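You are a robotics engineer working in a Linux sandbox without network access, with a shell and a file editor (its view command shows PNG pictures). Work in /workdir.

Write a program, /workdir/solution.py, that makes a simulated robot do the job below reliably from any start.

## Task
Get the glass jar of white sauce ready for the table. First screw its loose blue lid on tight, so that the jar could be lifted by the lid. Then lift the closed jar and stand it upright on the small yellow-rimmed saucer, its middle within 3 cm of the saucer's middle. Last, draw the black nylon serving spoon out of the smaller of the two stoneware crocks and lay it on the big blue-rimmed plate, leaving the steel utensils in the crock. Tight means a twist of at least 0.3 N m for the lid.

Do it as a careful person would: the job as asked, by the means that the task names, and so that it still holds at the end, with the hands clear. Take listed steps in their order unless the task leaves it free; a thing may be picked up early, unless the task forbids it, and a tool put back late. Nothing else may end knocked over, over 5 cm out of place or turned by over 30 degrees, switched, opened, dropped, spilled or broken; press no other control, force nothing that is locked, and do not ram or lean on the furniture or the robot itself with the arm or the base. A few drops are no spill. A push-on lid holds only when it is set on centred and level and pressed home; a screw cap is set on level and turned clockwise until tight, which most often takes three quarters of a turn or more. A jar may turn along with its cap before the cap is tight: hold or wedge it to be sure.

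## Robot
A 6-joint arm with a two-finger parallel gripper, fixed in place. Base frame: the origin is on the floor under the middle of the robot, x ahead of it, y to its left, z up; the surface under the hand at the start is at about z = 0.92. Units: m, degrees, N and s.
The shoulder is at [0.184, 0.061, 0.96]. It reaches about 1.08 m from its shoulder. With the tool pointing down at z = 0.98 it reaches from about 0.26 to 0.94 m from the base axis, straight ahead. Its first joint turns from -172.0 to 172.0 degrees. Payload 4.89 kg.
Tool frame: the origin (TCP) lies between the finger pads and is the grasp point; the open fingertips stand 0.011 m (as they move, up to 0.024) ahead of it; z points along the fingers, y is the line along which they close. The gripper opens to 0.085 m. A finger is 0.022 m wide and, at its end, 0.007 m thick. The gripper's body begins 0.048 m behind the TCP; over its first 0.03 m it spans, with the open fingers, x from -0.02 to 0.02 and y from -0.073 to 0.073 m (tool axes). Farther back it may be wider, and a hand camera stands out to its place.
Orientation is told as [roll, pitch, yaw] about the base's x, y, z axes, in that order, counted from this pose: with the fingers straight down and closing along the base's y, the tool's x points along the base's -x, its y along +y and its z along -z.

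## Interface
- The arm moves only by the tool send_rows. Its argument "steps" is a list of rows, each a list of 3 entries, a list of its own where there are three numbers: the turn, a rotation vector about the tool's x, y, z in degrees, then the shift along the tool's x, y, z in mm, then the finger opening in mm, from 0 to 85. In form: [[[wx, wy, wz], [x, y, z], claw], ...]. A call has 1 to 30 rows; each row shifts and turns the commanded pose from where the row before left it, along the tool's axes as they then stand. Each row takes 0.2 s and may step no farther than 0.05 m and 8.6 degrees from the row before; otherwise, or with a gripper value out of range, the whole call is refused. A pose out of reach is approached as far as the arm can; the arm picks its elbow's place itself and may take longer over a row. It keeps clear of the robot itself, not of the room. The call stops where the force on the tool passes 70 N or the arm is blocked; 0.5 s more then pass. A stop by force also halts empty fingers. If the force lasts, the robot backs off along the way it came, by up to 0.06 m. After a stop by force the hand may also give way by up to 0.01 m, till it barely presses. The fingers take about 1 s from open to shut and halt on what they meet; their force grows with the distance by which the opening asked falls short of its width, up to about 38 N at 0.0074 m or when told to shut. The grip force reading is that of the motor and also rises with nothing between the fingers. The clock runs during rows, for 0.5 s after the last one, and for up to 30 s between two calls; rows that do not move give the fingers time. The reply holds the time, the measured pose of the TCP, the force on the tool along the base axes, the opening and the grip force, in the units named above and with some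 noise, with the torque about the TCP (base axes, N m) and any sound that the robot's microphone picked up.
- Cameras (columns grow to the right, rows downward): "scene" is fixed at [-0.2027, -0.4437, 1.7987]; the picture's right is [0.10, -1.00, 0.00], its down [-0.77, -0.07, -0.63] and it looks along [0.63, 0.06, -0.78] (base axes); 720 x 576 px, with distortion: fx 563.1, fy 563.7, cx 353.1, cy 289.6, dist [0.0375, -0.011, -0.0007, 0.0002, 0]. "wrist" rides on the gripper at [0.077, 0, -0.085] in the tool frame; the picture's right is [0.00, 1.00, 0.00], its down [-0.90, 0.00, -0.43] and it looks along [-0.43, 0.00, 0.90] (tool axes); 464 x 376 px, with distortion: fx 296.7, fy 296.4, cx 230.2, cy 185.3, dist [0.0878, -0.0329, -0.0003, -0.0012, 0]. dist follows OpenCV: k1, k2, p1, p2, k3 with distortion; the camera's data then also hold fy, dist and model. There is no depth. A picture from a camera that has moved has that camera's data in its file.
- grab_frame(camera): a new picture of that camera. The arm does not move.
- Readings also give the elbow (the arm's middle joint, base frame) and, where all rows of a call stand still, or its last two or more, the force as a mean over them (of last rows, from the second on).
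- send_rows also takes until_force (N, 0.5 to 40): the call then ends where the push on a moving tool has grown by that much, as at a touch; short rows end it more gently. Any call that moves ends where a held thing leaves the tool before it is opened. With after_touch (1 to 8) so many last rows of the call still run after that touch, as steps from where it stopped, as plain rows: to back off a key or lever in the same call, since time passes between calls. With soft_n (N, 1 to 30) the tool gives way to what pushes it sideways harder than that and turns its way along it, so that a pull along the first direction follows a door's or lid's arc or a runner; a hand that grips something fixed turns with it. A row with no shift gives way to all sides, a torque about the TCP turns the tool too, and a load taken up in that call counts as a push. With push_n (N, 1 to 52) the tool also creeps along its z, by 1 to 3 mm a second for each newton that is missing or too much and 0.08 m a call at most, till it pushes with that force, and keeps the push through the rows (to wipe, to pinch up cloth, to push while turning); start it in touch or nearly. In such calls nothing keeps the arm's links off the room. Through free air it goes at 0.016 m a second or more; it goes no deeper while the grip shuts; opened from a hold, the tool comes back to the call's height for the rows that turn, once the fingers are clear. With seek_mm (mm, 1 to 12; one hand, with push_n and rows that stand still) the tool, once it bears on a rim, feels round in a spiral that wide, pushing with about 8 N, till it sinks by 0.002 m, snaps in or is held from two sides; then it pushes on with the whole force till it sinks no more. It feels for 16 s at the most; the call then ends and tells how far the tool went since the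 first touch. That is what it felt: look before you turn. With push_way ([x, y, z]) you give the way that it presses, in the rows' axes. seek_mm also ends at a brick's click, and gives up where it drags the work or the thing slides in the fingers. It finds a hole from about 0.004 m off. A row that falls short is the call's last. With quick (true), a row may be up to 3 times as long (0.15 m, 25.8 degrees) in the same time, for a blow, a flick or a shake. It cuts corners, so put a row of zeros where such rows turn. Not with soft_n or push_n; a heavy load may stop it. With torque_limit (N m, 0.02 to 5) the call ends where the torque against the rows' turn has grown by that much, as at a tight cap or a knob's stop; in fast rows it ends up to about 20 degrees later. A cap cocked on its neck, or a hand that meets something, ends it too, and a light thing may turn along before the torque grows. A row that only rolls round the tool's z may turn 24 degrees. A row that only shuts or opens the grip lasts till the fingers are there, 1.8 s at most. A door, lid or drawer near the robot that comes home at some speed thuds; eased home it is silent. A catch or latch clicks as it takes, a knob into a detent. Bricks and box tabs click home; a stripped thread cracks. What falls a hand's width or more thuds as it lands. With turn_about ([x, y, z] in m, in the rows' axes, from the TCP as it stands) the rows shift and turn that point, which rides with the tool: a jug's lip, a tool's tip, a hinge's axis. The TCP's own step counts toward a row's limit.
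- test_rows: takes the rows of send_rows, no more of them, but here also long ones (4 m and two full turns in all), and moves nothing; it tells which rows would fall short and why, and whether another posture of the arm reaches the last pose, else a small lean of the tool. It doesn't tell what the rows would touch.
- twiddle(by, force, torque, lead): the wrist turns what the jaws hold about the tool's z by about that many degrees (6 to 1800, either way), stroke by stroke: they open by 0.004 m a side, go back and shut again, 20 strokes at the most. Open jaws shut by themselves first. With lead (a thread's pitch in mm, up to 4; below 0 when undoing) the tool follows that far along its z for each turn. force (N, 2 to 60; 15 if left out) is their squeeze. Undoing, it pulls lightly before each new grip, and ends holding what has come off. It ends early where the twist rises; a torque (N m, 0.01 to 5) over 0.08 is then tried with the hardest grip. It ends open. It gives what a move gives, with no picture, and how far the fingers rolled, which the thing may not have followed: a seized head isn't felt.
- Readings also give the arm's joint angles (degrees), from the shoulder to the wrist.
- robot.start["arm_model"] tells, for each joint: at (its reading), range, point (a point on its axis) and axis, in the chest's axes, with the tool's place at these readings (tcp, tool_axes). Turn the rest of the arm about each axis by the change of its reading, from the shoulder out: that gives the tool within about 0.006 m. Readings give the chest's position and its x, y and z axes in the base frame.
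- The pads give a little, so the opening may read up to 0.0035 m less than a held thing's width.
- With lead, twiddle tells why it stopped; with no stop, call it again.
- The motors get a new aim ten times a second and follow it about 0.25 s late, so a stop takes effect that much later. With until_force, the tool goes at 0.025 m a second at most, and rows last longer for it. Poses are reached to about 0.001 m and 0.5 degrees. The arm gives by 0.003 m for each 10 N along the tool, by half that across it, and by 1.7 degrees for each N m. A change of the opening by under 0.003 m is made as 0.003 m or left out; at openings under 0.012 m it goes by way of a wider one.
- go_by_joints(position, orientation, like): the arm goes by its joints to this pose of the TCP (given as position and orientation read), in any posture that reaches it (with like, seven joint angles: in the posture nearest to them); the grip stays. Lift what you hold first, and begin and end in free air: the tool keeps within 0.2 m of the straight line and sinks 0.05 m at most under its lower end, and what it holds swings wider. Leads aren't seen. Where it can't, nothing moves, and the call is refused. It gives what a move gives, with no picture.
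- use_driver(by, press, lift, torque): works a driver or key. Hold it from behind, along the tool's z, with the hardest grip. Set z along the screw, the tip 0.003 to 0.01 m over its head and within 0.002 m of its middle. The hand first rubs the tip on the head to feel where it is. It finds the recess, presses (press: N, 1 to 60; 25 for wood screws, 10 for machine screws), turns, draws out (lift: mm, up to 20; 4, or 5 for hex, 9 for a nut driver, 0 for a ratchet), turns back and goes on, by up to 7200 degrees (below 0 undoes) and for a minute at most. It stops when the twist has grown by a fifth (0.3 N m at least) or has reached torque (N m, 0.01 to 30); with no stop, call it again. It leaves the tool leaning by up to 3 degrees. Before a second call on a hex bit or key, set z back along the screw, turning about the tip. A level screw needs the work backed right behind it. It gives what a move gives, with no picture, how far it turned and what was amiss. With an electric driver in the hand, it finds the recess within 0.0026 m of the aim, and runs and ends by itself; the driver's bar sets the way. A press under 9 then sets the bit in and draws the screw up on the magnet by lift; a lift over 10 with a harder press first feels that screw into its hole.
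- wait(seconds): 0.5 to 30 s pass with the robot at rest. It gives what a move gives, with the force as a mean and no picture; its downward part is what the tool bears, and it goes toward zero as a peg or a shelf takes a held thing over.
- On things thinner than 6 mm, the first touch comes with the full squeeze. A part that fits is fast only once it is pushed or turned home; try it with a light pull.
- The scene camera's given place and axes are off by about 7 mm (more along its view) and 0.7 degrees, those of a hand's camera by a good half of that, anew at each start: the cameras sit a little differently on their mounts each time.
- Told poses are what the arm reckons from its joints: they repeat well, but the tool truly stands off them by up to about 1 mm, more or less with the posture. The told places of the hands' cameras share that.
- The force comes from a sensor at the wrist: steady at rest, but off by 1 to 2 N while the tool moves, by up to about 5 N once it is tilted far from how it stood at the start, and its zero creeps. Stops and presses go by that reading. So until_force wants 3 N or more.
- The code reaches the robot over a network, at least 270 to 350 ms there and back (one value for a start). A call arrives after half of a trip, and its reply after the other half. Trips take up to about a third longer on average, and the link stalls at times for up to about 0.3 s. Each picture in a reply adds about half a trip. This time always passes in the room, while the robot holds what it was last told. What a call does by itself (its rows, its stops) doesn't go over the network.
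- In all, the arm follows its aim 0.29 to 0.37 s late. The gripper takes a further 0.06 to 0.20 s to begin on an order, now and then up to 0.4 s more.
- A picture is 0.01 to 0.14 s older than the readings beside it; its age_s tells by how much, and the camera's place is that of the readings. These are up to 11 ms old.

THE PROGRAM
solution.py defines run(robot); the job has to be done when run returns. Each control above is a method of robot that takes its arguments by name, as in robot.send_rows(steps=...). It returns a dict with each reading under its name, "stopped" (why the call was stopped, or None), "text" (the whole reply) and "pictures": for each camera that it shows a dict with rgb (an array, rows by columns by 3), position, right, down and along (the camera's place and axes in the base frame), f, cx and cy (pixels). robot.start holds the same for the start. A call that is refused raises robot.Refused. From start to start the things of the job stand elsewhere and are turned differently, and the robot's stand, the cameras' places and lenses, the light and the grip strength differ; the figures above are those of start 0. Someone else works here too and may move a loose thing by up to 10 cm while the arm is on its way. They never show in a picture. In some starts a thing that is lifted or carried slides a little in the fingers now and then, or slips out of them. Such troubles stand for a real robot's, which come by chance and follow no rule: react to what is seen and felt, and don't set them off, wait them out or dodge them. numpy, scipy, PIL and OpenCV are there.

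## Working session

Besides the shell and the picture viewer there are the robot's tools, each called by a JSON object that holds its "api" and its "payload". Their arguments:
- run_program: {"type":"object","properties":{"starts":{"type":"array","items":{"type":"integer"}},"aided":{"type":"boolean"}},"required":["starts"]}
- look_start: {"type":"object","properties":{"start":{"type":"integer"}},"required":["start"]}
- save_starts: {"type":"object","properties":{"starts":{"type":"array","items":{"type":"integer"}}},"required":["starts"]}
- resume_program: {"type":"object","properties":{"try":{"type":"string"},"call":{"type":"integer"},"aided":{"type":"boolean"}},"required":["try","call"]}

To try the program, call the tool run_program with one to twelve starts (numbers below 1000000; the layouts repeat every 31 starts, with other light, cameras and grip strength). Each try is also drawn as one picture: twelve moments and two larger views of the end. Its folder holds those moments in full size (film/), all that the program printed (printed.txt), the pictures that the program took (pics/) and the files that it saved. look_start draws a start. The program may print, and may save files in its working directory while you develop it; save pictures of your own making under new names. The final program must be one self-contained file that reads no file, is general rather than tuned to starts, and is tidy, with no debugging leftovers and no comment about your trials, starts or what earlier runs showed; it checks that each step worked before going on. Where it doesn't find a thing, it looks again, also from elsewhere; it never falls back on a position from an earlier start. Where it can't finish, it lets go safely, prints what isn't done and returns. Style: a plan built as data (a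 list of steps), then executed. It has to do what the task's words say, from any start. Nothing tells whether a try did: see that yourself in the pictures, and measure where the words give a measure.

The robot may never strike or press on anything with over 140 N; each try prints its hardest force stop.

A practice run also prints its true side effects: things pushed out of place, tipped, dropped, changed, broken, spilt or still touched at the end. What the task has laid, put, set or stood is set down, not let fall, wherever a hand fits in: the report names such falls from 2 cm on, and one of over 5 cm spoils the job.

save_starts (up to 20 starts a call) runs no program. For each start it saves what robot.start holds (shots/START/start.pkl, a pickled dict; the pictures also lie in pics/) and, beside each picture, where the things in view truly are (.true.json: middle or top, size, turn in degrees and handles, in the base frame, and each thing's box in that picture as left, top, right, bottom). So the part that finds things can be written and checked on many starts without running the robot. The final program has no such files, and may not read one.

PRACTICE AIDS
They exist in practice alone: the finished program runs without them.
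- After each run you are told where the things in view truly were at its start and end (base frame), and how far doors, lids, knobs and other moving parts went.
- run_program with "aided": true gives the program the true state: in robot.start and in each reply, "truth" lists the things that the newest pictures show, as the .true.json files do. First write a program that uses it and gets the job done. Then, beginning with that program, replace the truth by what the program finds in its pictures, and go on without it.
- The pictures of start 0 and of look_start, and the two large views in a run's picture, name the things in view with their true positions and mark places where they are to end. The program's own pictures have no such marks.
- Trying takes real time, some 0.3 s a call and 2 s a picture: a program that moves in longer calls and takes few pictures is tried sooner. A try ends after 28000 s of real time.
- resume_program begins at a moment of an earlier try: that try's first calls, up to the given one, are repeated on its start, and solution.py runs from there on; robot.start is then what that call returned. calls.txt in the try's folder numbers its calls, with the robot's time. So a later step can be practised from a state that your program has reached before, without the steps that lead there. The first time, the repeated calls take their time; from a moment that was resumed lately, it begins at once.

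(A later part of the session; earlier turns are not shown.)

```bash
cd /workdir && sed -n 1,330p src/c_job.py
```

```text
# ---------------------------------------------------------------- moving about the room

SPARE = 0.03                            # a way that keeps this clear of everything is good enough
SLIGHT_RISK = 0.3                       # a less handy way has to be safer by this much
NO_LOAD = np.zeros((0, 4))
YAWS = sorted(range(-160, 181, 20), key=abs)

# Sweeps of the counter: how far out, how sure a find has to be, and each picture's bearing and lean.
SWEEPS = [(0.62, 0.6, [(28, -7), (0, -7), (-28, -7), (-12, -28), (12, -28)]),
          (0.62, 0.55, [(56, -7), (14, 10), (-14, 10), (-56, -7)]),
          (0.75, LIKELY, [(offset, -7) for offset in (-70, -42, -14, 14, 42, 70)])]


class Job:
    """What the steps share: the arm, the camera, where things were last seen and what is held."""

    def __init__(self, robot):
        self.arm = Arm(robot)
        self.camera = Camera(robot, self.arm)
        self.foot = self.arm.linkage.foot
        scene = robot.start["pictures"]["scene"]
        watched = scene["position"] + scene["along"] * (COUNTER_Z - scene["position"][2]) / scene["along"][2]
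        self.work_bearing = bearing(watched - self.foot)
        self.places, self.crock_views = {}, []
        self.held, self.load, self.taken_at = None, NO_LOAD, None
        self.spoon = None               # the spoon's pose in the tool frame, while it is held

    def side(self):
        """The bearing on which the hand's camera stands now."""
        return bearing(self.arm.aim.R[:, 0])

    def sides(self, near=None):
        """Bearings for the hand's camera, the handiest first."""
        first = self.side() if near is None else bearing(self.foot - near)
        return [first + offset for offset in YAWS]

    def wall(self):
        """A place on the wall behind the crocks, and the way out from it."""
        crock = self.places["crock"]
        out = unit(np.cross(UP, self.places["big crock"] - crock))
        out *= np.sign(out @ (self.foot - crock))
        return crock - WALL_GAP * out, out

    def room_gap(self, balls, ignore):
        """How near the balls come to the things in the room."""
        p, least = balls[:, :3], np.full(len(balls), np.inf)
        for name, place in self.places.items():
            for part, radius, bottom, top in BULK.get(name, ()):
                if part not in ignore:
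                    aside = np.hypot(*(p - place)[:, :2].T) - radius
                    over = np.maximum(p[:, 2] - COUNTER_Z - top, COUNTER_Z + bottom - p[:, 2])
                    outside = np.hypot(np.maximum(aside, 0), np.maximum(over, 0))
                    least = np.minimum(least, outside + np.minimum(np.maximum(aside, over), 0))
        if "crock" in self.places and "big crock" in self.places:
            place, out = self.wall()
            before = (p - place) @ out
            least = np.minimum(least, np.minimum(before, np.maximum(before - MUGS_DEPTH, MUGS_Z - p[:, 2])))
        return np.min(least - balls[:, 3])

    def room(self, pose, joints, ignore):
        """The least gap that arm, hand and load keep at a pose; a joint near its end counts as a small gap."""
        links, wrist = self.arm.linkage.balls(joints)
        carried = placed(self.load, pose)
        hand = placed(hand_balls(self.arm.opening / 1000), pose)
        to_links = cdist(carried[:, :3], links[:, :3]) - carried[:, 3:] - links[:, 3]
        return min(self.room_gap(np.vstack([hand, wrist, carried]), ignore), to_links.min(initial=np.inf),
                   SPARE * self.arm.linkage.play(joints) / 12)

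    def risk(self, poses, joints, ignore, limit, least_room=0.0):
        """How much the poses eat into the spare room (counted up to the limit), and the joints at the last."""
        total = 0.0
        for pose in poses:
            joints = self.arm.linkage.inverse(pose, joints)
            room = -np.inf if joints is None else self.room(pose, joints, ignore)
            total += max(0.0, 1 - room / SPARE) ** 2
            if room < least_room or total >= limit:
                return np.inf, None
        return total, joints

    def routes(self, goal):
        """Ways to the goal: over the jar, high over the crocks, low under the robot's head, or direct."""
        start, slow = self.arm.aim, dict(step=0.02, swing=5.0) if self.held else {}
        vias = [(raised(start, z), raised(goal, z)) for z in (TRAVEL_Z, HIGH_Z)]
        vias += [(at_height(start, TRAVEL_Z), at_height(goal, TRAVEL_Z)), (start, goal)]
        for first, second in vias[-1:] if self.held == "jar" else vias:
            for long_way in (False, True):
                yield (line(start, first, **slow) + line(first, second, long_way=long_way, around=self.foot, **slow)
                       + line(second, goal, **slow))

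    def approach(self, options, ignore=(), ignore_there=()):
        """Go to the first pose of the safest option (each a list of poses to come); gives its number."""
        arm, best, choice = self.arm, np.inf, None
        least_room = min(0.0, self.room(arm.aim, arm.joints, ignore) - 0.004)
        for number, poses in enumerate(options):
            work = polyline(poses)
            for route in self.routes(poses[0]):
                on_way, joints = self.risk(route, arm.joints, ignore, best, least_room)
                if joints is None:
                    continue
                there, joints = self.risk(work, joints, ignore + ignore_there, best)
                if joints is None:
                    break
                if on_way + there < best and arm.can_follow(route + work):
                    best, choice = on_way + there - SLIGHT_RISK, (number, route)
                if best <= there:
                    break
            if best <= 0:
                break
        if choice is None:
            raise Setback("there is no clear way for the arm")
        arm.follow(choice[1])
        return choice[0]

    def rise(self):
        """Straight up to the travelling height, or as far as the arm reaches."""
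        arm = self.arm
        for _ in range(2):
            way = line(arm.aim, raised(arm.aim, TRAVEL_Z), step=0.015)
            joints = [arm.linkage.inverse(pose, arm.joints) for pose in way]
            if not arm.send([pose for pose, q in zip(way, joints) if q is not None and arm.linkage.play(q) > 6]):
                break

    def grip(self, name, widths, load):
        """Shut the fingers and check that they have met a thing of the right width."""
        self.arm.fingers(SHUT)
        if not widths[0] < self.arm.width < widths[1]:
            raise Setback(f"the fingers did not get hold of the {name}")
        self.held, self.load, self.taken_at = name, load, self.arm.pose

    def release(self, *openings):
        for opening in openings or (OPEN,):
            self.arm.fingers(opening)
        self.held, self.load = None, NO_LOAD

    # ------------------------------------------------------------ looking for things

    def survey(self, shapes, crocks_too=False):
        """Sweep the counter with the hand's camera, ever wider, until all these things are found."""
        views, missing = [], dict(shapes)
        for reach, needed, stands in SWEEPS:
            for offset, lean in stands:
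                spot = self.foot + reach * heading(self.work_bearing + offset)
                with suppress(Setback):
                    self.approach([[camera_over(spot + 0.33 * heading(side), COUNTER_Z + 0.47, side, lean)]
                                   for side in self.sides(spot)[:9]])
                    views.append(self.camera.look(self.load))
            if crocks_too and not self.note_crocks(views):
                continue
            crocks_too, crocks = False, [self.places["crock"], self.places["big crock"]]
            for name, shape in list(missing.items()):
                place = find_thing(shape, views, self.foot, crocks, needed)
                if place is not None:
                    self.places[name] = place
                    del missing[name]
            if not missing:
                return
        raise Setback("could not find the " + ("crocks" if crocks_too else ", the ".join(missing)))

    def note_crocks(self, views):
        found = find_crocks(views, self.foot)
        if found:
            self.places.update(found)
            self.crock_views = views
        return bool(found)

    def where(self, name, shape):
        if name not in self.places:
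            self.survey({name: shape})
        return self.places[name]

    def sight(self, name, shape, stands, within=0.008, **planning):
        """Find a thing afresh from a stand over it; follow it, or look round, if it has been moved.

        `stands` gives the options for looking at a place. The result is the last picture.
        """
        offsets = [0.09 * heading(self.side() + angle) for angle in (180, 0, 90, 270)]
        place = self.where(name, shape)
        for _ in range(8):
            self.approach(stands(place), **planning)
            view = self.camera.look(self.load)
            found = locate(shape, [view], self.places[name])
            if found is not None:
                self.places[name] = found
                if gap(found, place) < within:
                    return view
                place = found
            elif offsets:
                place = self.places[name] + offsets.pop(0)
            else:
                break
        del self.places[name]
        raise Setback(f"the {name} is not where it was")

    def sight_from_above(self, name, shape, within):
        def stands(place):
            return [[camera_over(place + short * heading(side), COUNTER_Z + 0.34, side, lean)]
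                    for short, lean in ((0, 10), (0.12, -10), (0.22, -20)) for side in self.sides()]

        return self.sight(name, shape, stands, within)

    def confirm(self, name, shape):
        """A last look before the hand closes in: the thing has to be where it was."""
        view = self.camera.look(self.load)
        found = locate(shape, [view], self.places[name])
        if found is None or gap(found, self.places[name]) > 0.009:
            raise Setback(f"the {name} has been moved")
        return view


# ---------------------------------------------------------------- the steps

LID_WIDTHS, HANDLE_WIDTHS = (0.054, 0.066), (0.0012, 0.012)
LID_LOAD = np.array([[0, 0, 0.01, 0.033]])
JAR_LOAD = beads(-0.01 * UP, -0.115 * UP, 5, 0.042)
STROKE, NUDGE = 195, 15                 # how far the hand turns the lid in one go, and between readings
JAR_LIFT = 0.038


def look_around(job):
    arm = job.arm
    job.release()
    if arm.linkage.inverse(arm.pose, arm.joints) is None or not 0 < arm.joints[3] < 180:
        way = job.work_bearing
        arm.change_posture(Pose(at(job.foot + 0.46 * heading(way), COUNTER_Z + 0.35), down(way + 180)),
                           [way - 17] + WORK_POSTURE[1:])
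    job.survey({"plate": PLATE, "saucer": SAUCER, "jar": JAR, "lid": LID}, crocks_too=True)


def lid_lies_open(job):
    """Touch the middle of the lid with the shut fingers: they go deeper if its hollow side is up."""
    arm, top = job.arm, COUNTER_Z + LID_HEIGHT + fingertips(0)
    job.sight_from_above("lid", LID, within=0.03)
    lid = job.places["lid"]
    arm.fingers(4)
    job.approach([[Pose(at(lid, z), down(side)) for z in (top + 0.015, top - 0.007)] for side in job.sides(lid)])
    met = arm.feel(-0.022 * UP, force=3, step=0.002)
    arm.go(at_height(arm.aim, top + 0.02))
    job.release()
    job.confirm("lid", LID)
    return not met


def turning_over(lid, side):
    """The hand's poses that tip the lid onto its edge and drag that edge, so that it swivels on in the fingers."""
    hold = np.array([0.007, 0, 0.014])
    return [Pose(at(lid + ahead * heading(side), COUNTER_Z + z) - down(side, lean) @ hold, down(side, lean))
            for ahead, z, lean in ((0, 0.009, -40), (0, 0.05, -40), (0.03, 0.05, 55), (0.03, 0.03, 55),
                                   (0.01, 0.025, 55), (-0.04, 0.02, 55))]


def turn_lid_top_up(job):
    arm = job.arm
    for _ in range(3):
        if not lid_lies_open(job):
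            return
        plans = [turning_over(job.places["lid"], side) for side in job.sides()]
        poses = plans[job.approach([[shifted(plan[0], 0.05 * UP)] + plan for plan in plans])]
        job.confirm("lid", LID)
        arm.go(poses[0], step=0.008)
        job.grip("lid", LID_WIDTHS, LID_LOAD)
        arm.follow(polyline(poses, step=0.005, swing=5))
        job.release(72)
        job.rise()
    raise Setback("the lid still lies on its top")


def pick_up_lid(job):
    """Look at the lid from all round, which also shows how the camera sits on the hand; take it."""
    arm, grasp_z = job.arm, COUNTER_Z + fingertips(2 * LID_RADIUS) + 0.002
    views = [job.sight_from_above("lid", LID, within=0.03)]
    lid = job.places["lid"]
    for offset, z, lean, roll in ((110, 0.36, 22, 14), (-110, 0.31, 14, -14)):
        job.approach([[camera_over(lid, COUNTER_Z + z, side + offset, lean, roll)] for side in job.sides(lid)])
        views.append(job.camera.look())
    job.approach([[Pose(at(lid, z), down(side)) for z in (COUNTER_Z + 0.05, grasp_z)] for side in job.sides(lid)])
    views.append(job.camera.look())
    lid = job.places["lid"] = job.camera.calibrate(views, lid)
    job.note_crocks(job.crock_views)
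    arm.fingers(76)
    arm.go(Pose(at(lid, COUNTER_Z + 0.04), arm.aim.R))
    if arm.feel((grasp_z - arm.aim.p[2]) * UP, force=5):
        if arm.pose.p[2] > grasp_z + 0.004:
            raise Setback("the fingers came down on something")
        arm.go(shifted(arm.pose, 0.005 * UP))
    job.grip("lid", LID_WIDTHS, LID_LOAD)
    job.rise()


def set_lid_on_jar(job):
    arm = job.arm
    seat_z = COUNTER_Z + LID_RESTING_HEIGHT

    def stands(place):
        return [[camera_over(place, COUNTER_Z + 0.33, side), Pose(at(place, seat_z + 0.035), down(side)),
                 Pose(at(place, seat_z), down(side))] for side in job.sides()]

    def over_jar(z):
        R = down(job.side())
        return Pose(at(job.places["jar"], z) - R @ hold, R)

    job.sight("jar", JAR, stands, within=0.02, ignore=("jar",))
    hold = lid_in_hand(job.sight("jar", JAR_MOUTH, stands, within=0.004, ignore=("jar",)))
    arm.go(over_jar(seat_z + 0.035), step=0.02)
    latest = lid_in_hand(job.confirm("jar", JAR))
    if np.linalg.norm(latest - hold) > 0.004:
        hold = np.array([latest[0], hold[1], latest[2]])
    arm.go(over_jar(seat_z + 0.014), step=0.01)
    if not arm.feel(-0.022 * UP, force=4, step=0.002):
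        raise Setback("the lid did not meet the jar")

    def too_high():
        return (arm.pose.p + arm.pose.R @ hold)[2] > seat_z + 0.0035

    if too_high():
        arm.press(8, rows=4, seek_mm=5)
        if too_high():
            raise Setback("the lid sits on the jar's rim")
    job.release()
    job.places["lid"] = job.places["jar"]
    job.rise()


def reach_round_lid(job, z, poses_from, leans=(0,)):
    """Bring the open hand over the lid on the jar, on a side that leaves room for the poses to come."""
    job.sight_from_above("jar", LID_ON_JAR, within=0.006)
    jar, above = job.places["jar"], COUNTER_Z + LID_RESTING_HEIGHT + 0.03
    hands = [Pose(at(jar, z), down(side, lean)) for lean in leans for side in job.sides(jar)]
    job.approach([[at_height(hand, above)] + poses_from(hand) for hand in hands], ignore=("jar", "saucer"))
```

```bash
cd /workdir && sed -n '331,$p' src/c_job.py; cat src/z_debug.py src/z_eyes.py; cat mk.sh lg.sh rep.py
```

```text
    job.confirm("jar", LID_ON_JAR)


def screw_lid_tight(job):
    """Bear on the lid with the palm, which pins the jar to the counter, and turn until it is tight."""
    arm = job.arm
    palm_z = COUNTER_Z + CLOSED_JAR_HEIGHT - PALM

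    def stroke(hand):
        poses = [Pose(hand.p, hand.R @ turn(UP, angle)) for angle in np.linspace(0, STROKE, 4)]
        return poses + [raised(poses[-1], TRAVEL_Z)]

    for _ in range(3):
        reach_round_lid(job, palm_z, stroke)
        if not arm.feel((palm_z - 0.008 - arm.aim.p[2]) * UP, force=5) or arm.pose.p[2] > palm_z + 0.006:
            raise Setback("the palm did not come to lie on the lid")
        rest, twists = arm.twist, [0.0]
        arm.press(PALM_PUSH)
        while len(twists) * NUDGE <= STROKE and min(twists[-2:]) < TIGHT:
            arm.press(PALM_PUSH, NUDGE, rows=3)
            twists.append(arm.twist - rest)
        arm.press(2)
        job.rise()
        if min(twists[-2:]) >= TIGHT:
            return
    raise Setback(f"the lid takes no more than {max(twists):.2f} N m")


def over_saucer(job, hand, place, yaw=0):
    """The hand's pose once it has been swung round the robot's foot to that place."""
    sweep = bearing(place - job.foot) - bearing(hand.p - job.foot)
    return Pose(at(place, hand.p[2]), turn(UP, sweep + yaw) @ hand.R)


def lift_jar(job):
    arm, grasp_z = job.arm, COUNTER_Z + CLOSED_JAR_HEIGHT - 0.004

    def carry(hand):
        lifted = shifted(hand, JAR_LIFT * UP)
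        return [hand, lifted, over_saucer(job, lifted, job.places["saucer"])]

    job.sight_from_above("saucer", SAUCER, within=0.03)
    reach_round_lid(job, grasp_z, carry, leans=(0, -15, -30))
    empty = arm.burden()
    if arm.feel((grasp_z - arm.aim.p[2]) * UP, force=6):
        raise Setback("the fingers came down on the lid")
    job.grip("jar", LID_WIDTHS, placed(JAR_LOAD, Pose(np.zeros(3), arm.aim.R.T)))
    arm.go(shifted(arm.aim, JAR_LIFT * UP), step=0.008)
    if arm.burden() - empty < 3:
        job.held, job.load = "lid", LID_LOAD
        raise Setback("the lid came off the jar", resume=set_lid_on_jar)


def stand_jar_on_saucer(job):
    arm = job.arm
    job.sight("saucer", SAUCER, lambda place: [[over_saucer(job, arm.aim, place, yaw)] for yaw in YAWS],
              within=0.005, ignore=("jar", "saucer"))
    if not arm.feel(-(JAR_LIFT + 0.005) * UP, force=5, step=0.002):
        raise Setback("the jar did not meet the saucer")
    job.release()
    job.places["jar"] = at(arm.pose.p, 0)
    job.rise()


def check_jar(job):
    view = job.sight_from_above("jar", LID_ON_JAR, within=0.02)
    saucer = locate(SAUCER, [view], job.places["saucer"])
    if saucer is None or gap(saucer, job.places["jar"]) > 0.014:
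        raise Setback("the jar is not in the middle of the saucer", resume=lift_jar)
    job.places["saucer"] = saucer


def spoon_grasp(spoon, end):
    """The hand's pose on the spoon's neck: pads on its flat sides, leaning back towards the bowl."""
    axis, width = spoon.R[:, 0], end * spoon.R[:, 1]
    R = tool_axes(np.cos(np.radians(35)) * width - np.sin(np.radians(35)) * axis, -axis)
    return Pose(spoon.p - NECK * axis - 0.010 * R[:, 2], R)


def drawing(spoon, hand):
    """Poses that draw the spoon up along itself over the crock's rim, leaning it towards the hand."""
    axis = spoon.R[:, 0]
    to_rim = (spoon.p[2] - COUNTER_Z - SMALL_CROCK_HEIGHT) / axis[2]
    rim, inside = spoon.p - to_rim * axis, SPOON_LENGTH - BOWL_HALF[0] - to_rim
    pivot = np.cross(hand.R[:, 2], axis)
    return [swung(shifted(hand, share * (inside + 0.035) * axis), rim, turn(pivot, lean))
            for share, lean in ((0, 0), (0.25, 0), (0.5, 6), (0.75, 14), (1, 22))]


def grip_spoon(job):
    arm = job.arm
    crock, out = job.places["crock"], job.wall()[1]
    away = np.sign(np.cross(out, crock - job.places["big crock"])[2])
    target, views = at(crock, COUNTER_Z + 0.265), []
    for angles in ((5, 30, 55), (-20, 70), (18, 42)):
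        for angle in angles:
            way = heading(bearing(out) + away * angle)
            job.approach([[camera_facing(target + distance * way + 0.075 * UP, target)] for distance in (0.32, 0.37)])
            views.append(job.camera.look())
        spoon = find_spoon(views, crock)
        if spoon is not None:
            break
    else:
        job.survey({}, crocks_too=True)
        raise Setback("could not see the black spoon in the crock")
    arm.fingers(40)
    ends = sorted((1, -1), key=lambda end: end * spoon.R[:, 1] @ out)
    grasps = [spoon_grasp(spoon, end) for end in ends]
    end = ends[job.approach([[backed(grasp, 0.17)] + drawing(spoon, grasp) for grasp in grasps],
                            ignore_there=("utensils", "crock"))]
    arm.go(backed(spoon_grasp(spoon, end), 0.09), step=0.02)
    views.append(job.camera.look())
    spoon = refit_spoon(views, spoon)[1]
    if spoon_likeness(views[-1:], spoon.p[None], spoon.R[None], band=3.0)[0] < 0.3:
        raise Setback("the spoon does not stand between the fingers")
    grasp = spoon_grasp(spoon, end)
    arm.go(backed(grasp, 0.05), step=0.02)
    if arm.feel(0.05 * grasp.R[:, 2], force=5, step=0.005):
        raise Setback("the fingers met something on the way to the spoon")
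    job.spoon = seen_from(grasp, spoon)
    handle = beads([-0.05, 0, 0], [BOWL_HALF[0] - SPOON_LENGTH, 0, 0], 12, 0.012)
    job.grip("spoon", HANDLE_WIDTHS, placed(np.vstack([handle, beads([-0.02, 0, 0], [0.02, 0, 0], 2, 0.027)]),
                                            job.spoon))


def draw_spoon(job):
    arm, hand = job.arm, job.taken_at
    poses = drawing(Pose(hand.p + hand.R @ job.spoon.p, hand.R @ job.spoon.R), hand)
    arm.follow(polyline([arm.aim] + poses[1:], step=0.012))
    arm.go(shifted(arm.aim, 0.15 * job.wall()[1]), step=0.02)
    if arm.width < HANDLE_WIDTHS[0]:
        raise Setback("the spoon is no longer in the fingers")


def laying(job, plate, way, roll):
    """The hand's pose with the spoon on edge on the plate, its bowl on the bearing `way`."""
    axis = job.spoon.R[:, 0]
    lying = basis(heading(way) + 0.05 * UP, -UP) @ turn([1, 0, 0], roll)
    R = lying @ basis(axis, UP).T
    neck = at(plate + 0.042 * heading(way), COUNTER_Z + PLATE_FLOOR + 0.02)
    return Pose(neck - R @ (job.spoon.p - NECK * axis), R)


def lay_spoon_on_plate(job):
    arm = job.arm
    outward = bearing(job.where("plate", PLATE) - job.foot)
    ways = [(outward + offset, roll) for offset in YAWS for roll in (25, -25)]

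    def stands(place):
        lays = [laying(job, place, way, roll) for way, roll in ways]
        return [[shifted(lay, 0.12 * UP), lay, backed(lay, 0.08)] for lay in lays]

    job.sight("plate", PLATE, stands, within=0.012, ignore=("plate",))
    arm.go(shifted(arm.aim, -0.04 * UP), step=0.01)
    if not arm.feel(-0.09 * UP, force=3):
        raise Setback("the spoon did not meet the plate")
    job.release(14, 22, 32)
    arm.go(backed(arm.aim, 0.06), step=0.006)
    job.rise()
    job.release()


def check_spoon(job):
    view = job.sight_from_above("plate", PLATE, within=0.04)
    if not spoon_lies_on(job.places["plate"], view):
        raise Setback("the spoon does not lie on the plate", resume=grip_spoon)


# ---------------------------------------------------------------- the plan

# A step that needs something in the hand names the step that fetches it.
Step = namedtuple("Step", "task action fetch", defaults=[None])

PLAN = [
    Step("find the things", look_around),
    Step("have the lid lie top up", turn_lid_top_up),
    Step("pick up the lid", pick_up_lid, fetch=turn_lid_top_up),
    Step("set the lid on the jar", set_lid_on_jar, fetch=turn_lid_top_up),
    Step("screw the lid tight", screw_lid_tight),
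    Step("lift the jar", lift_jar),
    Step("stand the jar on the saucer", stand_jar_on_saucer, fetch=lift_jar),
    Step("check the jar on the saucer", check_jar),
    Step("take hold of the black spoon", grip_spoon),
    Step("draw the spoon out of the crock", draw_spoon, fetch=grip_spoon),
    Step("lay the spoon on the plate", lay_spoon_on_plate, fetch=grip_spoon),
    Step("check the spoon on the plate", check_spoon),
]
TRIES = 4


def put_down(job):
    """Set what is held down where it was taken (the spoon: straight down), and let go."""
    arm = job.arm
    if job.held != "spoon":
        arm.go(Pose(at(job.taken_at.p, arm.aim.p[2]), arm.aim.R), step=0.02)
    arm.feel((COUNTER_Z - arm.aim.p[2]) * UP, force=5)
    job.release()


def recover(job, let_go):
    """After a setback: notice an empty hand, let go if need be, and get clear of the work."""
    arm = job.arm
    if job.held:
        arm.fingers(SHUT)
        if arm.width < (HANDLE_WIDTHS if job.held == "spoon" else LID_WIDTHS)[0]:
            job.held, job.load = None, NO_LOAD
        elif let_go or job.held == "jar":
            put_down(job)
    if not job.held:
        upright = arm.aim.R[2, 2] < -0.9
        job.release(OPEN if upright else max(arm.opening, 40))
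        if not upright:
            arm.go(backed(arm.aim, 0.1), step=0.02)
    job.rise()


def run(robot):
    job, setbacks, number = Job(robot), Counter(), 0
    actions = [step.action for step in PLAN]
    while number < len(PLAN):
        step = PLAN[number]
        try:
            step.action(job)
            number += 1
        except (Setback, robot.Refused) as setback:
            print(f"{step.task}: {setback}")
            setbacks[step] += 1
            giving_up = setbacks[step] >= TRIES
            try:
                recover(job, let_go=giving_up)
            except (Setback, robot.Refused) as trouble:
                print(f"getting clear: {trouble}")
            if giving_up:
                print("Not done: " + "; ".join(step.task for step in PLAN[number:]) + ".")
                return
            resume = getattr(setback, "resume", None) or (step.fetch if step.fetch and not job.held else step.action)
            number = actions.index(resume)
    print("Done: the closed jar stands on the saucer and the black spoon lies on the plate.")


# ---- development logging
import builtins, time as _time
def log(*a):
    with open('log.txt','a') as f: builtins.print(*a,file=f)
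_skip=('time','position','orientation','force','ft_torque','gripper_width','grasp_force','joint angles','elbow','chest position','chest axes',"joints allow a turn about the tool's z of")
def _logged(name):
    f=getattr(Arm,name)
    def g(self,*a,**k):
        try: return f(self,*a,**k)
        finally:
            r=self.reading
            log('   ',name,{x:y for x,y in k.items()} if name=='_call' else '',len(a[0]) if name=='_call' else '','t',r['time'],'p',r['position'],'F',r['force'],'Tz',r['ft_torque'][2],'w',r['gripper_width'],r['grasp_force'],'j7',r['joint angles'][6],*[l[:130] for l in r['text'].split('\n') if l.split(':')[0] not in _skip and not l.startswith('mean force')])
    setattr(Arm,name,g)
_logged('_call');_logged('burden');_logged('change_posture')
def _wrap(step):
    def g(job):
        log('STEP',step.task);t=_time.process_time()
        try: return step.action(job)
        except Exception as e:
            log('SETBACK',repr(e));raise
        finally: log('  cpu %.1f'%(_time.process_time()-t))
    g.__name__=step.action.__name__
    globals()[g.__name__]=g
    return g
_new={s.action:_wrap(s) for s in PLAN}
PLAN=[s._replace(action=_new[s.action],fetch=_new.get(s.fetch)) for s in PLAN]
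_cf=Arm.can_follow
def _cf2(self,poses):
    r=_cf(self,poses)
    if not r: log('    test_rows says no')
    return r
Arm.can_follow=_cf2
_ap=Job.approach
def _ap2(self,options,**k):
    t=_time.process_time();n=_ap(self,options,**k);log('    approach option',n,'of',len(options),'cpu %.1f'%(_time.process_time()-t));return n
Job.approach=_ap2
_run=run
def run(robot):
    if 'scene' not in robot.start.get('pictures',{}):
        log('RESUMED',list(robot.start))
        r=robot.grab_frame(camera='scene');w=robot.wait(seconds=0.5)
        st=dict(robot.start);st.update(w);st['pictures']=r['pictures'];st['truth']=r.get('truth',[])
        robot.start=st
    return _run(robot)
import json as _json, inspect as _inspect
TRUE={}
def _note(r):
    seen={}
    for t in r.get('truth') or []: seen.setdefault(t['name'],t)
    for n,t in seen.items():
        if n=='serving spoon' and max(t['size'])<0.33: continue
        if n in TRUE and np.linalg.norm(np.subtract(TRUE[n]['centre'],t['centre']))>0.003: log('     moved',n,TRUE[n]['centre'],t['centre'],t['yaw'],t['tilt'])
        TRUE[n]=t
    return seen
def _look(s,load=()):
    if not TRUE: _note(s.robot.start)
    r=s.robot.grab_frame(camera='wrist');seen=_note(r)
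    st=[f.function for f in _inspect.stack()[1:5]];log('  look',st[:3])
    with open('looks.jsonl','a') as f: f.write(_json.dumps(dict(pos=list(map(float,r['pictures']['wrist']['position'])),stack=st,truth=dict(TRUE),seen=list(seen),p=list(s.arm.pose.p),R=s.arm.pose.R.tolist(),width=s.arm.width,load=np.array(load).tolist(),mount=list(s.mount)))+'\n')
    return View(r['pictures']['wrist'],s,s.arm.pose,np.vstack([hand_balls(s.arm.width)[:-2],*load]))
Camera.look=_look
_NAMES={LID:'lid',LID_ON_JAR:'lid',JAR:'jar of pasta sauce',JAR_MOUTH:'jar of pasta sauce',SAUCER:'saucer',PLATE:'dinner plate'}
_SH={v:k for k,v in globals().items() if isinstance(v,Shape)}
_score=[0]
_lk=likeness
def likeness(*a,**k):
    s=_lk(*a,**k);_score.append(s.max());return s
def _err(shape,p):
    t=TRUE.get(_NAMES.get(shape))
    return '' if t is None or p is None else 'err %s'%(1000*(p-at(t['centre'],0)))[:2].round(1)
def _spy(name):
    f=globals()[name]
    def g(shape,*a,**k):
        p=f(shape,*a,**k);log('     ',name,_SH[shape],'%.2f'%_score[-1],None if p is None else p[:2].round(4),_err(shape,p));return p
    globals()[name]=g
_spy('locate');_spy('find_thing')
_fc=find_crocks
def find_crocks(*a):
    r=_fc(*a);log('      crocks',np.round(_score[-2:],2),{k:v[:2].round(3).tolist() for k,v in r.items()});return r
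_lh=lid_in_hand
def lid_in_hand(v):
    h=_lh(v);t=TRUE.get('lid')
    log('      hold %.2f'%_score[-1],(1000*h).round(1),'' if t is None else 'err %s'%(1000*(h+[0,0,0.007]-v.hand.R.T@(t['centre']-v.hand.p))).round(1));return h
_cal=Camera.calibrate
def _cal2(s,*a):
    p=_cal(s,*a);log('      mount',(1000*s.mount[:3]).round(1),np.degrees(s.mount[3:]).round(2),_err(LID,p));return p
Camera.calibrate=_cal2
_rs=refit_spoon
def refit_spoon(*a,**k):
    r=_rs(*a,**k);log('      spoon %.2f'%r[0],r[1].p.round(3),r[1].R[:,0].round(2),r[1].R[:,1].round(2));return r
#!/bin/bash
# usage: mk.sh stub|debug|final
cd /workdir
case $1 in
 stub) cat src/a_head.py src/b_stub.py src/c_job.py src/z_debug.py > solution.py;;
 debug) cat src/a_head.py src/b_vision.py src/c_job.py src/z_debug.py src/z_eyes.py > solution.py;;
 final) cat src/a_head.py src/b_vision.py src/c_job.py > solution.py;;
esac
python3 -c "import solution"
sed -E "s/stopped in row [0-9]*: the force on the tool changed.*/TOUCH/; s/_call //; s/np.float64//; s/\{\} //; s/jar of pasta sauce/jar/g" "$1" | grep -v "^  cpu" | cut -c1-${2:-170}
import sys,re,glob
for d in sorted(glob.glob('runs/%s_*'%sys.argv[1]),key=lambda d:int(d.split('start')[1])):
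    t=open(d+'/log.txt').read();o=[]
    o.append('find '+'/'.join(m for m in re.findall(r'find_thing \w+ ([\d.]+)',t))+' cr '+re.search(r'crocks (\[.*?\])',t).group(1))
    o.append('hold '+' '.join(re.sub(r'\s+',' ',m) for m in re.findall(r'hold [\d.]+ (\[.*?\])',t)))
    s=t[t.find('STEP set the lid'):]
    o.append('touch '+' '.join(re.findall(r"until_force': 4\}.*?p \[.*?, .*?, (.*?)\]",s))+(' SEEK%d'%s.count('seek_mm') if 'seek_mm' in s else ''))
    tz=re.findall(r"push_n': 46\} 3 .*?Tz (\S+)",t);o.append('nudges %d %s'%(len(tz),tz[-3:]))
    o.append('spoon w '+' '.join(re.findall(r' w (0.00\d+) 3\d',t[t.find('STEP take hold'):])[:1]))
    print(d[5:],' | '.join(o))
    for l in t.split('\n'):
        if 'SETBACK' in l or ' None' in l: print('      ',l.strip()[:150])
```

```bash
cd /workdir && ls runs | tail -30 && ./lg.sh runs/022_start31/log.txt 190 | sed -n '/STEP set the lid/,$p' | head -90
```

```text
016_start10
016_start11
016_start12
016_start13
016_start2
016_start4
016_start5
016_start6
016_start7
016_start8
016_start9
017_start13
018_start13
019_start13
020_start13
021_start0
021_start1
021_start5
022_start31
022_start32
022_start33
022_start34
022_start35
022_start36
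022_start37
022_start38
022_start39
022_start40
022_start41
022_start42
STEP set the lid on the jar
    18 t 94.6 p [0.4173, -0.6173, 1.1513] F [0.1, 0.6, 0.7] Tz -0.01 w 0.06 27.7 j7 42.0
    approach option 3 of 18 cpu 0.6
     moved lid [0.185, -0.452, 0.927] [0.418, -0.615, 1.138] 95.0 10
  look ['sight', 'set_lid_on_jar', 'g']
      locate JAR 0.78 [ 0.4498 -0.5621] err [-2.2  1.9]
    3 t 97.8 p [0.4246, -0.6172, 1.1524] F [0.0, 0.1, 0.5] Tz 0.01 w 0.06 27.1 j7 42.5
    approach option 0 of 18 cpu 0.9
     moved lid [0.418, -0.615, 1.138] [0.425, -0.615, 1.139] 95.0 10
  look ['sight', 'set_lid_on_jar', 'g']
      locate JAR_MOUTH 0.75 [ 0.4524 -0.5643] err [ 0.4 -0.3]
      hold 0.79 [-1.1  0.6  6.4] err [-0.9  1.1 -0.2]
    4 t 100.0 p [0.4529, -0.5625, 1.1243] F [0.3, 0.2, 0.8] Tz 0.01 w 0.06 27.3 j7 49.1
     moved lid [0.425, -0.615, 1.139] [0.453, -0.563, 1.111] 95.0 0
  look ['confirm', 'set_lid_on_jar', 'g']
      locate JAR 0.83 [ 0.4536 -0.5608] err [1.6 3.2]
      hold 0.78 [-1.9 -0.6  8.4] err [-1.4 -0.9  2.1]
    3 t 102.1 p [0.4529, -0.5634, 1.1039] F [0.0, 0.0, 0.7] Tz 0.02 w 0.06 27.7 j7 49.1
    {'until_force': 4} 12 t 104.1 p [0.4529, -0.5632, 1.0981] F [0.3, -0.4, 0.9] Tz 0.0 w 0.06 27.2 j7 49.1 TOUCH
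    {'push_n': 8, 'seek_mm': 5} 4 t 122.0 p [0.4481, -0.566, 1.0918] F [5.4, -0.7, 7.6] Tz 0.04 w 0.06 26.7 j7 48.2 the tool went since the first touch: [-0.0047, -0.0025, 0.0007]
    1 t 123.9 p [0.448, -0.5659, 1.0918] F [0.4, -0.1, 0.8] Tz 0.01 w 0.0853 0.1 j7 48.1
    3 t 125.4 p [0.4471, -0.5656, 1.1258] F [0.4, -0.1, 0.2] Tz 0.0 w 0.0853 0.1 j7 48.4
STEP screw the lid tight
    6 t 129.3 p [0.4637, -0.4463, 1.2064] F [-0.1, -0.4, 0.5] Tz 0.01 w 0.0853 0.1 j7 38.1
    approach option 38 of 54 cpu 0.9
     moved lid [0.453, -0.563, 1.111] [0.452, -0.563, 1.077] 92.0 0
  look ['sight', 'sight_from_above', 'reach_round_lid']
      locate LID_ON_JAR 0.56 [ 0.4518 -0.5667] err [-0.2 -3.7]
    22 t 136.9 p [0.4518, -0.5662, 1.1138] F [0.6, 0.2, 1.0] Tz 0.01 w 0.0853 0.0 j7 -110.9
    approach option 10 of 18 cpu 1.5
  look ['confirm', 'reach_round_lid', 'screw_lid_tight']
      locate LID_ON_JAR 0.81 [ 0.4535 -0.5636] err [ 1.5 -0.6]
    {'until_force': 5} 30 t 143.9 p [0.4521, -0.5664, 1.0388] F [0.1, 0.6, 1.5] Tz 0.02 w 0.0853 0.3 j7 -110.8 TOUCH
    {'push_n': 46} 6 t 146.0 p [0.4514, -0.5659, 1.0357] F [-2.1, 5.9, 45.2] Tz 0.01 w 0.0868 3.0 j7 -110.8
    {'push_n': 46} 3 t 147.6 p [0.4507, -0.5656, 1.0354] F [-3.5, 6.6, 45.1] Tz 0.26 w 0.0868 2.6 j7 -96.4
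    {'push_n': 46} 3 t 149.0 p [0.4508, -0.5651, 1.0352] F [-4.3, 8.3, 44.7] Tz 0.12 w 0.0868 3.0 j7 -81.6
    {'push_n': 46} 3 t 150.5 p [0.4509, -0.5642, 1.0351] F [-7.4, 12.1, 45.4] Tz 0.25 w 0.0868 2.7 j7 -66.8
    {'push_n': 46} 3 t 152.0 p [0.4519, -0.5639, 1.0349] F [-3.0, 14.0, 45.9] Tz 0.16 w 0.0868 2.7 j7 -51.5
    {'push_n': 46} 3 t 153.4 p [0.4526, -0.5642, 1.0349] F [-2.8, 13.4, 46.1] Tz 0.24 w 0.0868 3.2 j7 -36.7
    {'push_n': 46} 3 t 154.9 p [0.4537, -0.5644, 1.0346] F [2.4, 13.3, 45.2] Tz 0.15 w 0.0863 2.6 j7 -21.4
    {'push_n': 46} 3 t 156.4 p [0.454, -0.5648, 1.0345] F [1.4, 10.8, 44.7] Tz 0.09 w 0.0868 2.4 j7 -6.4
    {'push_n': 46} 3 t 157.8 p [0.4545, -0.5653, 1.0345] F [3.8, 11.1, 45.0] Tz 0.11 w 0.0863 2.9 j7 9.0
    {'push_n': 46} 3 t 159.3 p [0.4543, -0.5651, 1.0344] F [5.3, 9.7, 45.1] Tz 0.08 w 0.0863 2.2 j7 23.8
    {'push_n': 46} 3 t 160.8 p [0.4545, -0.5652, 1.0342] F [6.4, 8.9, 46.3] Tz 0.05 w 0.0863 2.3 j7 38.9
    {'push_n': 46} 3 t 162.2 p [0.455, -0.5653, 1.0341] F [6.6, 8.4, 45.3] Tz 0.08 w 0.0863 2.0 j7 54.2
    {'push_n': 46} 3 t 163.7 p [0.4556, -0.5657, 1.0339] F [7.7, 7.6, 44.8] Tz 0.03 w 0.0863 1.7 j7 69.2
    {'push_n': 46} 3 t 165.2 p [0.4554, -0.566, 1.0338] F [8.3, 6.0, 46.0] Tz 0.03 w 0.086 1.2 j7 84.0
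    {'push_n': 2} 6 t 167.3 p [0.4524, -0.5669, 1.0348] F [1.0, -1.2, 2.4] Tz -0.03 w 0.0853 0.9 j7 84.0
    7 t 169.5 p [0.4523, -0.5665, 1.1303] F [0.3, 0.0, 0.5] Tz 0.0 w 0.0853 0.1 j7 83.9
    5 t 172.3 p [0.3988, -0.5965, 1.1633] F [1.5, 0.2, 1.0] Tz 0.01 w 0.0853 0.0 j7 75.0
    approach option 0 of 54 cpu 0.6
     moved jar [0.452, -0.563, 0.999] [0.456, -0.566, 0.999] 44.0 0
     moved lid [0.452, -0.563, 1.077] [0.456, -0.566, 1.075] -106.0 0
  look ['sight', 'sight_from_above', 'reach_round_lid']
      locate LID_ON_JAR 0.80 [ 0.4564 -0.5666] err [ 0.4 -0.6]
SETBACK Setback('there is no clear way for the arm')
    1 t 175.1 p [0.3989, -0.5964, 1.1632] F [1.4, 0.8, 1.3] Tz 0.0 w 0.0853 0.1 j7 75.1
    1 t 176.2 p [0.3989, -0.5964, 1.1632] F [1.2, 0.3, 0.9] Tz 0.01 w 0.0853 0.0 j7 75.1
STEP screw the lid tight
    3 t 177.9 p [0.4034, -0.5963, 1.1627] F [0.5, 0.0, 1.1] Tz 0.01 w 0.0853 0.1 j7 75.5
    approach option 0 of 54 cpu 0.0
  look ['sight', 'sight_from_above', 'reach_round_lid']
      locate LID_ON_JAR 0.80 [ 0.4564 -0.5665] err [ 0.4 -0.5]
SETBACK Setback('there is no clear way for the arm')
    1 t 180.9 p [0.4034, -0.5963, 1.1629] F [0.4, 0.1, 1.1] Tz 0.02 w 0.0853 0.0 j7 75.4
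    1 t 181.9 p [0.4034, -0.5963, 1.1629] F [0.9, -0.1, 1.1] Tz 0.03 w 0.0853 0.1 j7 75.4
STEP screw the lid tight
    3 t 183.7 p [0.4034, -0.5963, 1.1629] F [0.5, -0.4, 1.0] Tz 0.03 w 0.0853 0.1 j7 75.4
    approach option 0 of 54 cpu 0.0
  look ['sight', 'sight_from_above', 'reach_round_lid']
      locate LID_ON_JAR 0.80 [ 0.4563 -0.5665] err [ 0.3 -0.5]
SETBACK Setback('there is no clear way for the arm')
    1 t 186.5 p [0.4034, -0.5963, 1.1629] F [0.2, 0.1, 1.4] Tz 0.02 w 0.0853 0.1 j7 75.4
    1 t 187.6 p [0.4034, -0.5963, 1.1629] F [0.4, 0.1, 0.9] Tz 0.02 w 0.0853 0.0 j7 75.4
STEP screw the lid tight
    3 t 189.3 p [0.4034, -0.5963, 1.1629] F [0.8, 0.0, 1.0] Tz 0.03 w 0.0853 0.1 j7 75.4
    approach option 0 of 54 cpu 0.0
  look ['sight', 'sight_from_above', 'reach_round_lid']
      locate LID_ON_JAR 0.80 [ 0.4563 -0.5665] err [ 0.3 -0.5]
SETBACK Setback('there is no clear way for the arm')
    1 t 192.2 p [0.4034, -0.5963, 1.1629] F [0.3, -0.2, 1.1] Tz 0.02 w 0.0853 0.0 j7 75.4
    1 t 193.2 p [0.4034, -0.5963, 1.1629] F [0.5, 0.0, 0.8] Tz 0.01 w 0.0853 0.0 j7 75.4
```

```bash
cd /workdir && ls runs/022_start31 runs/022_start31/film; cat off.py; cat data.py; cat vis.py
```

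```text
runs/022_start31:
calls.txt
film
film.png
log.txt
looks.jsonl
pics
printed.txt
solution.py

runs/022_start31/film:
00_0s.png
01_14s.png
02_36s.png
03_47s.png
04_59s.png
05_76s.png
06_95s.png
07_122s.png
08_137s.png
09_155s.png
10_182s.png
11_193s.png
import pickle,numpy as np,importlib,sys
import solution as S
from solution import *
class Fake:
    class Refused(Exception): pass
    def __init__(s,n): s.start=pickle.load(open(f'shots/{n}/start.pkl','rb'));s.start['truth']=[]
    def test_rows(s,steps): return {}
def setup(n):
    import json,glob
    job=Job(Fake(n));T={}
    for f in glob.glob(f'shots/{n}/pics/*.true.json'):
        for t in json.load(open(f))['things']: T.setdefault(t['name'],t)
    u,nn=unit([1,1,0]),unit([1,-1,0]);c=at(T['serving spoon']['centre'],0)+0.029*u-0.015*nn
    job.places={'crock':c,'big crock':c+0.185*u+0.02*nn,'plate':at(T['dinner plate']['centre'],0),'saucer':at(T['saucer']['centre'],0),'jar':at(T['saucer']['centre'],0)}
    a=unit([-0.302,-0.360,0.883]);spoon=Pose(np.array(T['serving spoon']['centre'])+0.125*a,basis(a,np.cross(UP,a)))
    return job,spoon
if __name__=='__main__':
  for n in (3,4,1):
    job,spoon=setup(n);job.arm.opening=40
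    for end in (1,-1):
        g=spoon_grasp(spoon,end);q=np.array([-55,-5,0,80,75,90,0.])
        for pose in [backed(g,0.13)]+drawing(spoon,g):
            j=job.arm.linkage.inverse(pose,q)
            print(n,end,pose.p.round(3),pose.R[:,2].round(2),None if j is None else j.round(0),[round(job.room_gap(placed(hand_balls(0.04),pose),ig),3) for ig in ((),('utensils',),('utensils','crock','wall'))])
            if j is not None:q=j
import json,glob,os,numpy as np
from geo import loadpic
def looks(run):
    out=[]
    pics=[(f,np.array(json.load(open(f.replace('.png','.json')))['position'])) for f in sorted(glob.glob(f'runs/{run}/pics/*_wrist.png')) if not os.path.basename(f).startswith('000')]
    L=[json.loads(l) for l in open(f'runs/{run}/looks.jsonl')]
    assert len(L)==len(pics),(run,len(L),len(pics))
    for l,(f,p) in zip(L,pics):
        assert np.linalg.norm(p-l['pos'])<1e-3
        l['file']=f;l['run']=run;out.append(l)
    return out
RUNS=[os.path.basename(os.path.dirname(f)) for f in sorted(glob.glob('runs/01[56]*/looks.jsonl'))]
import numpy as np,cv2,json
exec(open('/workdir/src/a_head.py').read()+open('/workdir/src/b_vision.py').read())
from data import looks,RUNS
from geo import loadpic
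from mont import mont
class Cam(Camera):
    def __init__(s): s.mount=np.zeros(6)
def mk(l,cam,load=True):
    pic=loadpic(l['file'])
    ld=[np.array(l['load']).reshape(-1,4)] if (load and l['load']) else []
    v=View(pic,cam,Pose(np.array(l['p']),np.array(l['R'])),np.vstack([hand_balls(l['width'])[:-2]]+ld));v.rgb=pic['rgb'];v.l=l
    return v
NAME={'lid':'lid','jar':'jar of pasta sauce','saucer':'saucer','plate':'dinner plate'}
def truth(l,name):
    T=l['truth']
    if 'crock' in name:
        u,n=unit([1,1,0]),unit([1,-1,0]);p=at(T['serving spoon']['centre'],0)+0.029*u-0.015*n
        return p+(0.185*u+0.02*n if name=='big crock' else 0)
    return at(T[NAME[name]]['centre'],0)
def draw(v,items=(),mask=True):
    im=v.rgb[:,:,::-1].copy()
    if mask:
        m=cv2.resize((~v.clear).astype(np.uint8),None,fx=4,fy=4,interpolation=cv2.INTER_NEAREST)[:im.shape[0],:im.shape[1]]>0
        im[m,1]=np.clip(im[m,1].astype(int)+50,0,255)
    for shape,p in items:
        a,o,r,c=(x[0] for x in outline(shape,p[None],v.pose().p,48))
        for q in v.project(a+r[:,None]*o)[c]:
            if abs(q).max()<2000: cv2.circle(im,(int(round(q[0])),int(round(q[1]))),1,(0,0,255),-1)
    return im
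log=lambda *a: print(*a,end=' ')
```

View /workdir/runs/022_start31/film/09_155s.png

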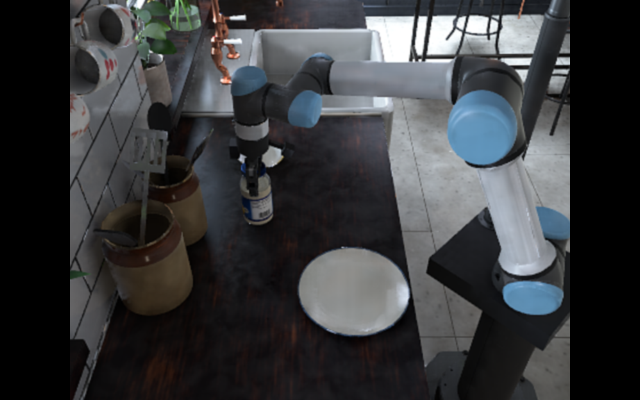

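```bash
cd /workdir && for s in 31 33 35 37 39 34 36 38; do echo == $s; ./lg.sh runs/022_start$s/log.txt 200 | sed -n '/STEP set the lid/,/STEP screw/p' | grep -E "locate JAR|hold|until_force|seek|SETBACK|moved jar" ; done
```

```text
== 31
      locate JAR 0.78 [ 0.4498 -0.5621] err [-2.2  1.9]
      locate JAR_MOUTH 0.75 [ 0.4524 -0.5643] err [ 0.4 -0.3]
      hold 0.79 [-1.1  0.6  6.4] err [-0.9  1.1 -0.2]
      locate JAR 0.83 [ 0.4536 -0.5608] err [1.6 3.2]
      hold 0.78 [-1.9 -0.6  8.4] err [-1.4 -0.9  2.1]
    {'until_force': 4} 12 t 104.1 p [0.4529, -0.5632, 1.0981] F [0.3, -0.4, 0.9] Tz 0.0 w 0.06 27.2 j7 49.1 TOUCH
    {'push_n': 8, 'seek_mm': 5} 4 t 122.0 p [0.4481, -0.566, 1.0918] F [5.4, -0.7, 7.6] Tz 0.04 w 0.06 26.7 j7 48.2 the tool went since the first touch: [-0.0047, -0.0025, 0.0007]
== 33
      locate JAR 0.80 [ 0.4003 -0.5445] err [-0.7 -2.5]
      locate JAR_MOUTH 0.76 [ 0.4017 -0.5433] err [ 0.7 -1.3]
      hold 0.85 [-1.4  1.   6.5] err [-1.6  1.  -0.2]
      locate JAR 0.84 [ 0.4009 -0.54  ] err [-0.1  2. ]
      hold 0.85 [-1.7  1.7  7.2] err [-2.8  1.5 -0.2]
    {'until_force': 4} 12 t 103.9 p [0.4013, -0.5422, 1.0986] F [1.0, 0.1, 0.2] Tz 0.01 w 0.0603 23.3 j7 8.5 TOUCH
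    {'push_n': 8, 'seek_mm': 5} 4 t 121.9 p [0.3962, -0.5435, 1.0908] F [5.5, 0.7, 8.2] Tz 0.05 w 0.0603 23.6 j7 7.6 the tool went since the first touch: [-0.0044, -0.0017, -0.0003]
== 35
      locate JAR 0.80 [ 0.3655 -0.6275] err [-5.5 -0.5]
      locate JAR_MOUTH 0.77 [ 0.3705 -0.6275] err [-0.5 -0.5]
      locate JAR_MOUTH 0.77 [ 0.3703 -0.6275] err [-0.7 -0.5]
      hold 0.85 [-0.1  0.1  6.2] err [-1.  -0.5 -0.3]
      locate JAR 0.83 [ 0.3704 -0.6256] err [-0.6  1.4]
      hold 0.85 [-0.3  0.   6.5] err [-1.  -0.5  0.9]
    {'until_force': 4} 12 t 108.4 p [0.3692, -0.6277, 1.0979] F [0.0, 0.1, 1.2] Tz -0.02 w 0.0608 24.7 j7 25.5 TOUCH
    {'push_n': 8, 'seek_mm': 5} 4 t 126.1 p [0.3653, -0.631, 1.0986] F [2.9, 1.0, 9.9] Tz 0.06 w 0.0608 24.3 j7 25.5 the tool went since the first touch: [-0.004, -0.0036, 0.0008]
SETBACK Setback("the lid sits on the jar's rim")
      locate JAR 0.80 [ 0.37  -0.629] err [-1. -2.]
      locate JAR_MOUTH 0.76 [ 0.3704 -0.6274] err [-0.6 -0.4]
      hold 0.85 [ 1.3 -0.3  3.3] err [ 0.4 -1.  -2.4]
      locate JAR 0.79 [ 0.3704 -0.6257] err [-0.6  1.3]
      hold 0.85 [ 0.3 -0.1  5.5] err [-0.6 -0.8  0.1]
    {'until_force': 4} 12 t 140.0 p [0.3705, -0.6287, 1.0992] F [-0.4, -0.2, 0.3] Tz 0.0 w 0.0608 24.2 j7 26.2 TOUCH
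    {'push_n': 8, 'seek_mm': 5} 4 t 143.0 p [0.3704, -0.6284, 1.0903] F [-0.2, 0.3, 1.3] Tz 0.0 w 0.0608 24.3 j7 26.3 the tool went since the first touch: [0.0, 0.0007, -0.0072] stopped in row 4: it s
== 37
      locate JAR 0.80 [ 0.4506 -0.3742] err [-2.4 -1.2]
      locate JAR_MOUTH 0.80 [ 0.453  -0.3722] err [0.  0.8]
      hold 0.85 [-0.9 -0.5  5.8] err [0.  0.3 0.1]
      locate JAR 0.82 [ 0.4512 -0.3711] err [-1.8  1.9]
      hold 0.85 [-1.  -0.6  6. ] err [-0.3 -0.1  0.3]
    {'until_force': 4} 12 t 113.2 p [0.452, -0.3708, 1.0979] F [0.2, -0.2, 0.6] Tz 0.01 w 0.0607 39.3 j7 1.2 TOUCH
    {'push_n': 8, 'seek_mm': 5} 4 t 127.7 p [0.4506, -0.3748, 1.0902] F [1.6, 0.2, 0.9] Tz -0.02 w 0.0607 39.4 j7 1.6 the tool went since the first touch: [-0.0016, -0.0042, -0.0077] stopped in row 4:
== 39
      locate JAR 0.80 [ 0.3142 -0.4871] err [-2.8  1.9]
      locate JAR_MOUTH 0.73 [ 0.3168 -0.4889] err [-0.2  0.1]
      hold 0.83 [-2.   0.   6.8] err [-0.7 -0.3  0. ]
      locate JAR 0.82 [ 0.3145 -0.4849] err [-2.5  4.1]
      hold 0.80 [-1.9 -0.   7.1] err [-0.7  0.   0.4]
    {'until_force': 4} 12 t 104.7 p [0.315, -0.4874, 1.0982] F [-1.4, 0.3, 0.0] Tz 0.0 w 0.0608 25.0 j7 -18.7 TOUCH
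    {'push_n': 8, 'seek_mm': 5} 4 t 123.0 p [0.3202, -0.4859, 1.0905] F [-5.2, -1.6, 6.1] Tz -0.02 w 0.0608 25.2 j7 -17.6 the tool went since the first touch: [0.0051, 0.001, -0.0039]
== 34
      locate JAR 0.80 [ 0.3321 -0.4669] err [-0.9 -0.9]
      locate JAR_MOUTH 0.67 [ 0.3331 -0.4669] err [ 0.1 -0.9]
      hold 0.74 [-0.2 -0.9  6.7] err [-2.  -0.6 -0. ]
      locate JAR 0.83 [ 0.3316 -0.4637] err [-1.4  2.3]
      hold 0.77 [-0.8 -0.8  7.9] err [-2.1 -1.2  1.6]
    {'until_force': 4} 12 t 96.5 p [0.3342, -0.4667, 1.091] F [-0.7, 0.8, 0.7] Tz 0.02 w 0.0603 37.5 j7 -8.7 TOUCH
== 36
      locate JAR 0.78 [ 0.483 -0.594] err [-2.  3.]
      locate JAR_MOUTH 0.76 [ 0.4846 -0.5968] err [-0.4  0.2]
      hold 0.84 [-1.2 -0.9  5.3] err [-1.  -0.3 -0.5]
      locate JAR 0.80 [ 0.4832 -0.5954] err [-1.8  1.6]
      hold 0.84 [-1.  -0.8  5.9] err [-1.2 -0.5 -0.2]
    {'until_force': 4} 12 t 112.2 p [0.486, -0.5962, 1.0904] F [-0.3, 0.1, 1.5] Tz 0.0 w 0.0595 21.9 j7 62.0 TOUCH
== 38
      locate JAR 0.80 [ 0.4186 -0.4442] err [ 0.6 -3.2]
      locate JAR_MOUTH 0.79 [ 0.4196 -0.4414] err [ 1.6 -0.4]
      hold 0.85 [-0.2 -0.3  6.7] err [-2.6  0.6 -0.1]
      locate JAR 0.83 [ 0.4193 -0.4399] err [1.3 1.1]
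      hold 0.85 [-0.2 -0.4  7.4] err [-2.6  0.4  0.7]
    {'until_force': 4} 12 t 90.3 p [0.419, -0.4414, 1.0912] F [-1.0, -0.5, 1.1] Tz 0.01 w 0.06 25.6 j7 -22.2 TOUCH
```

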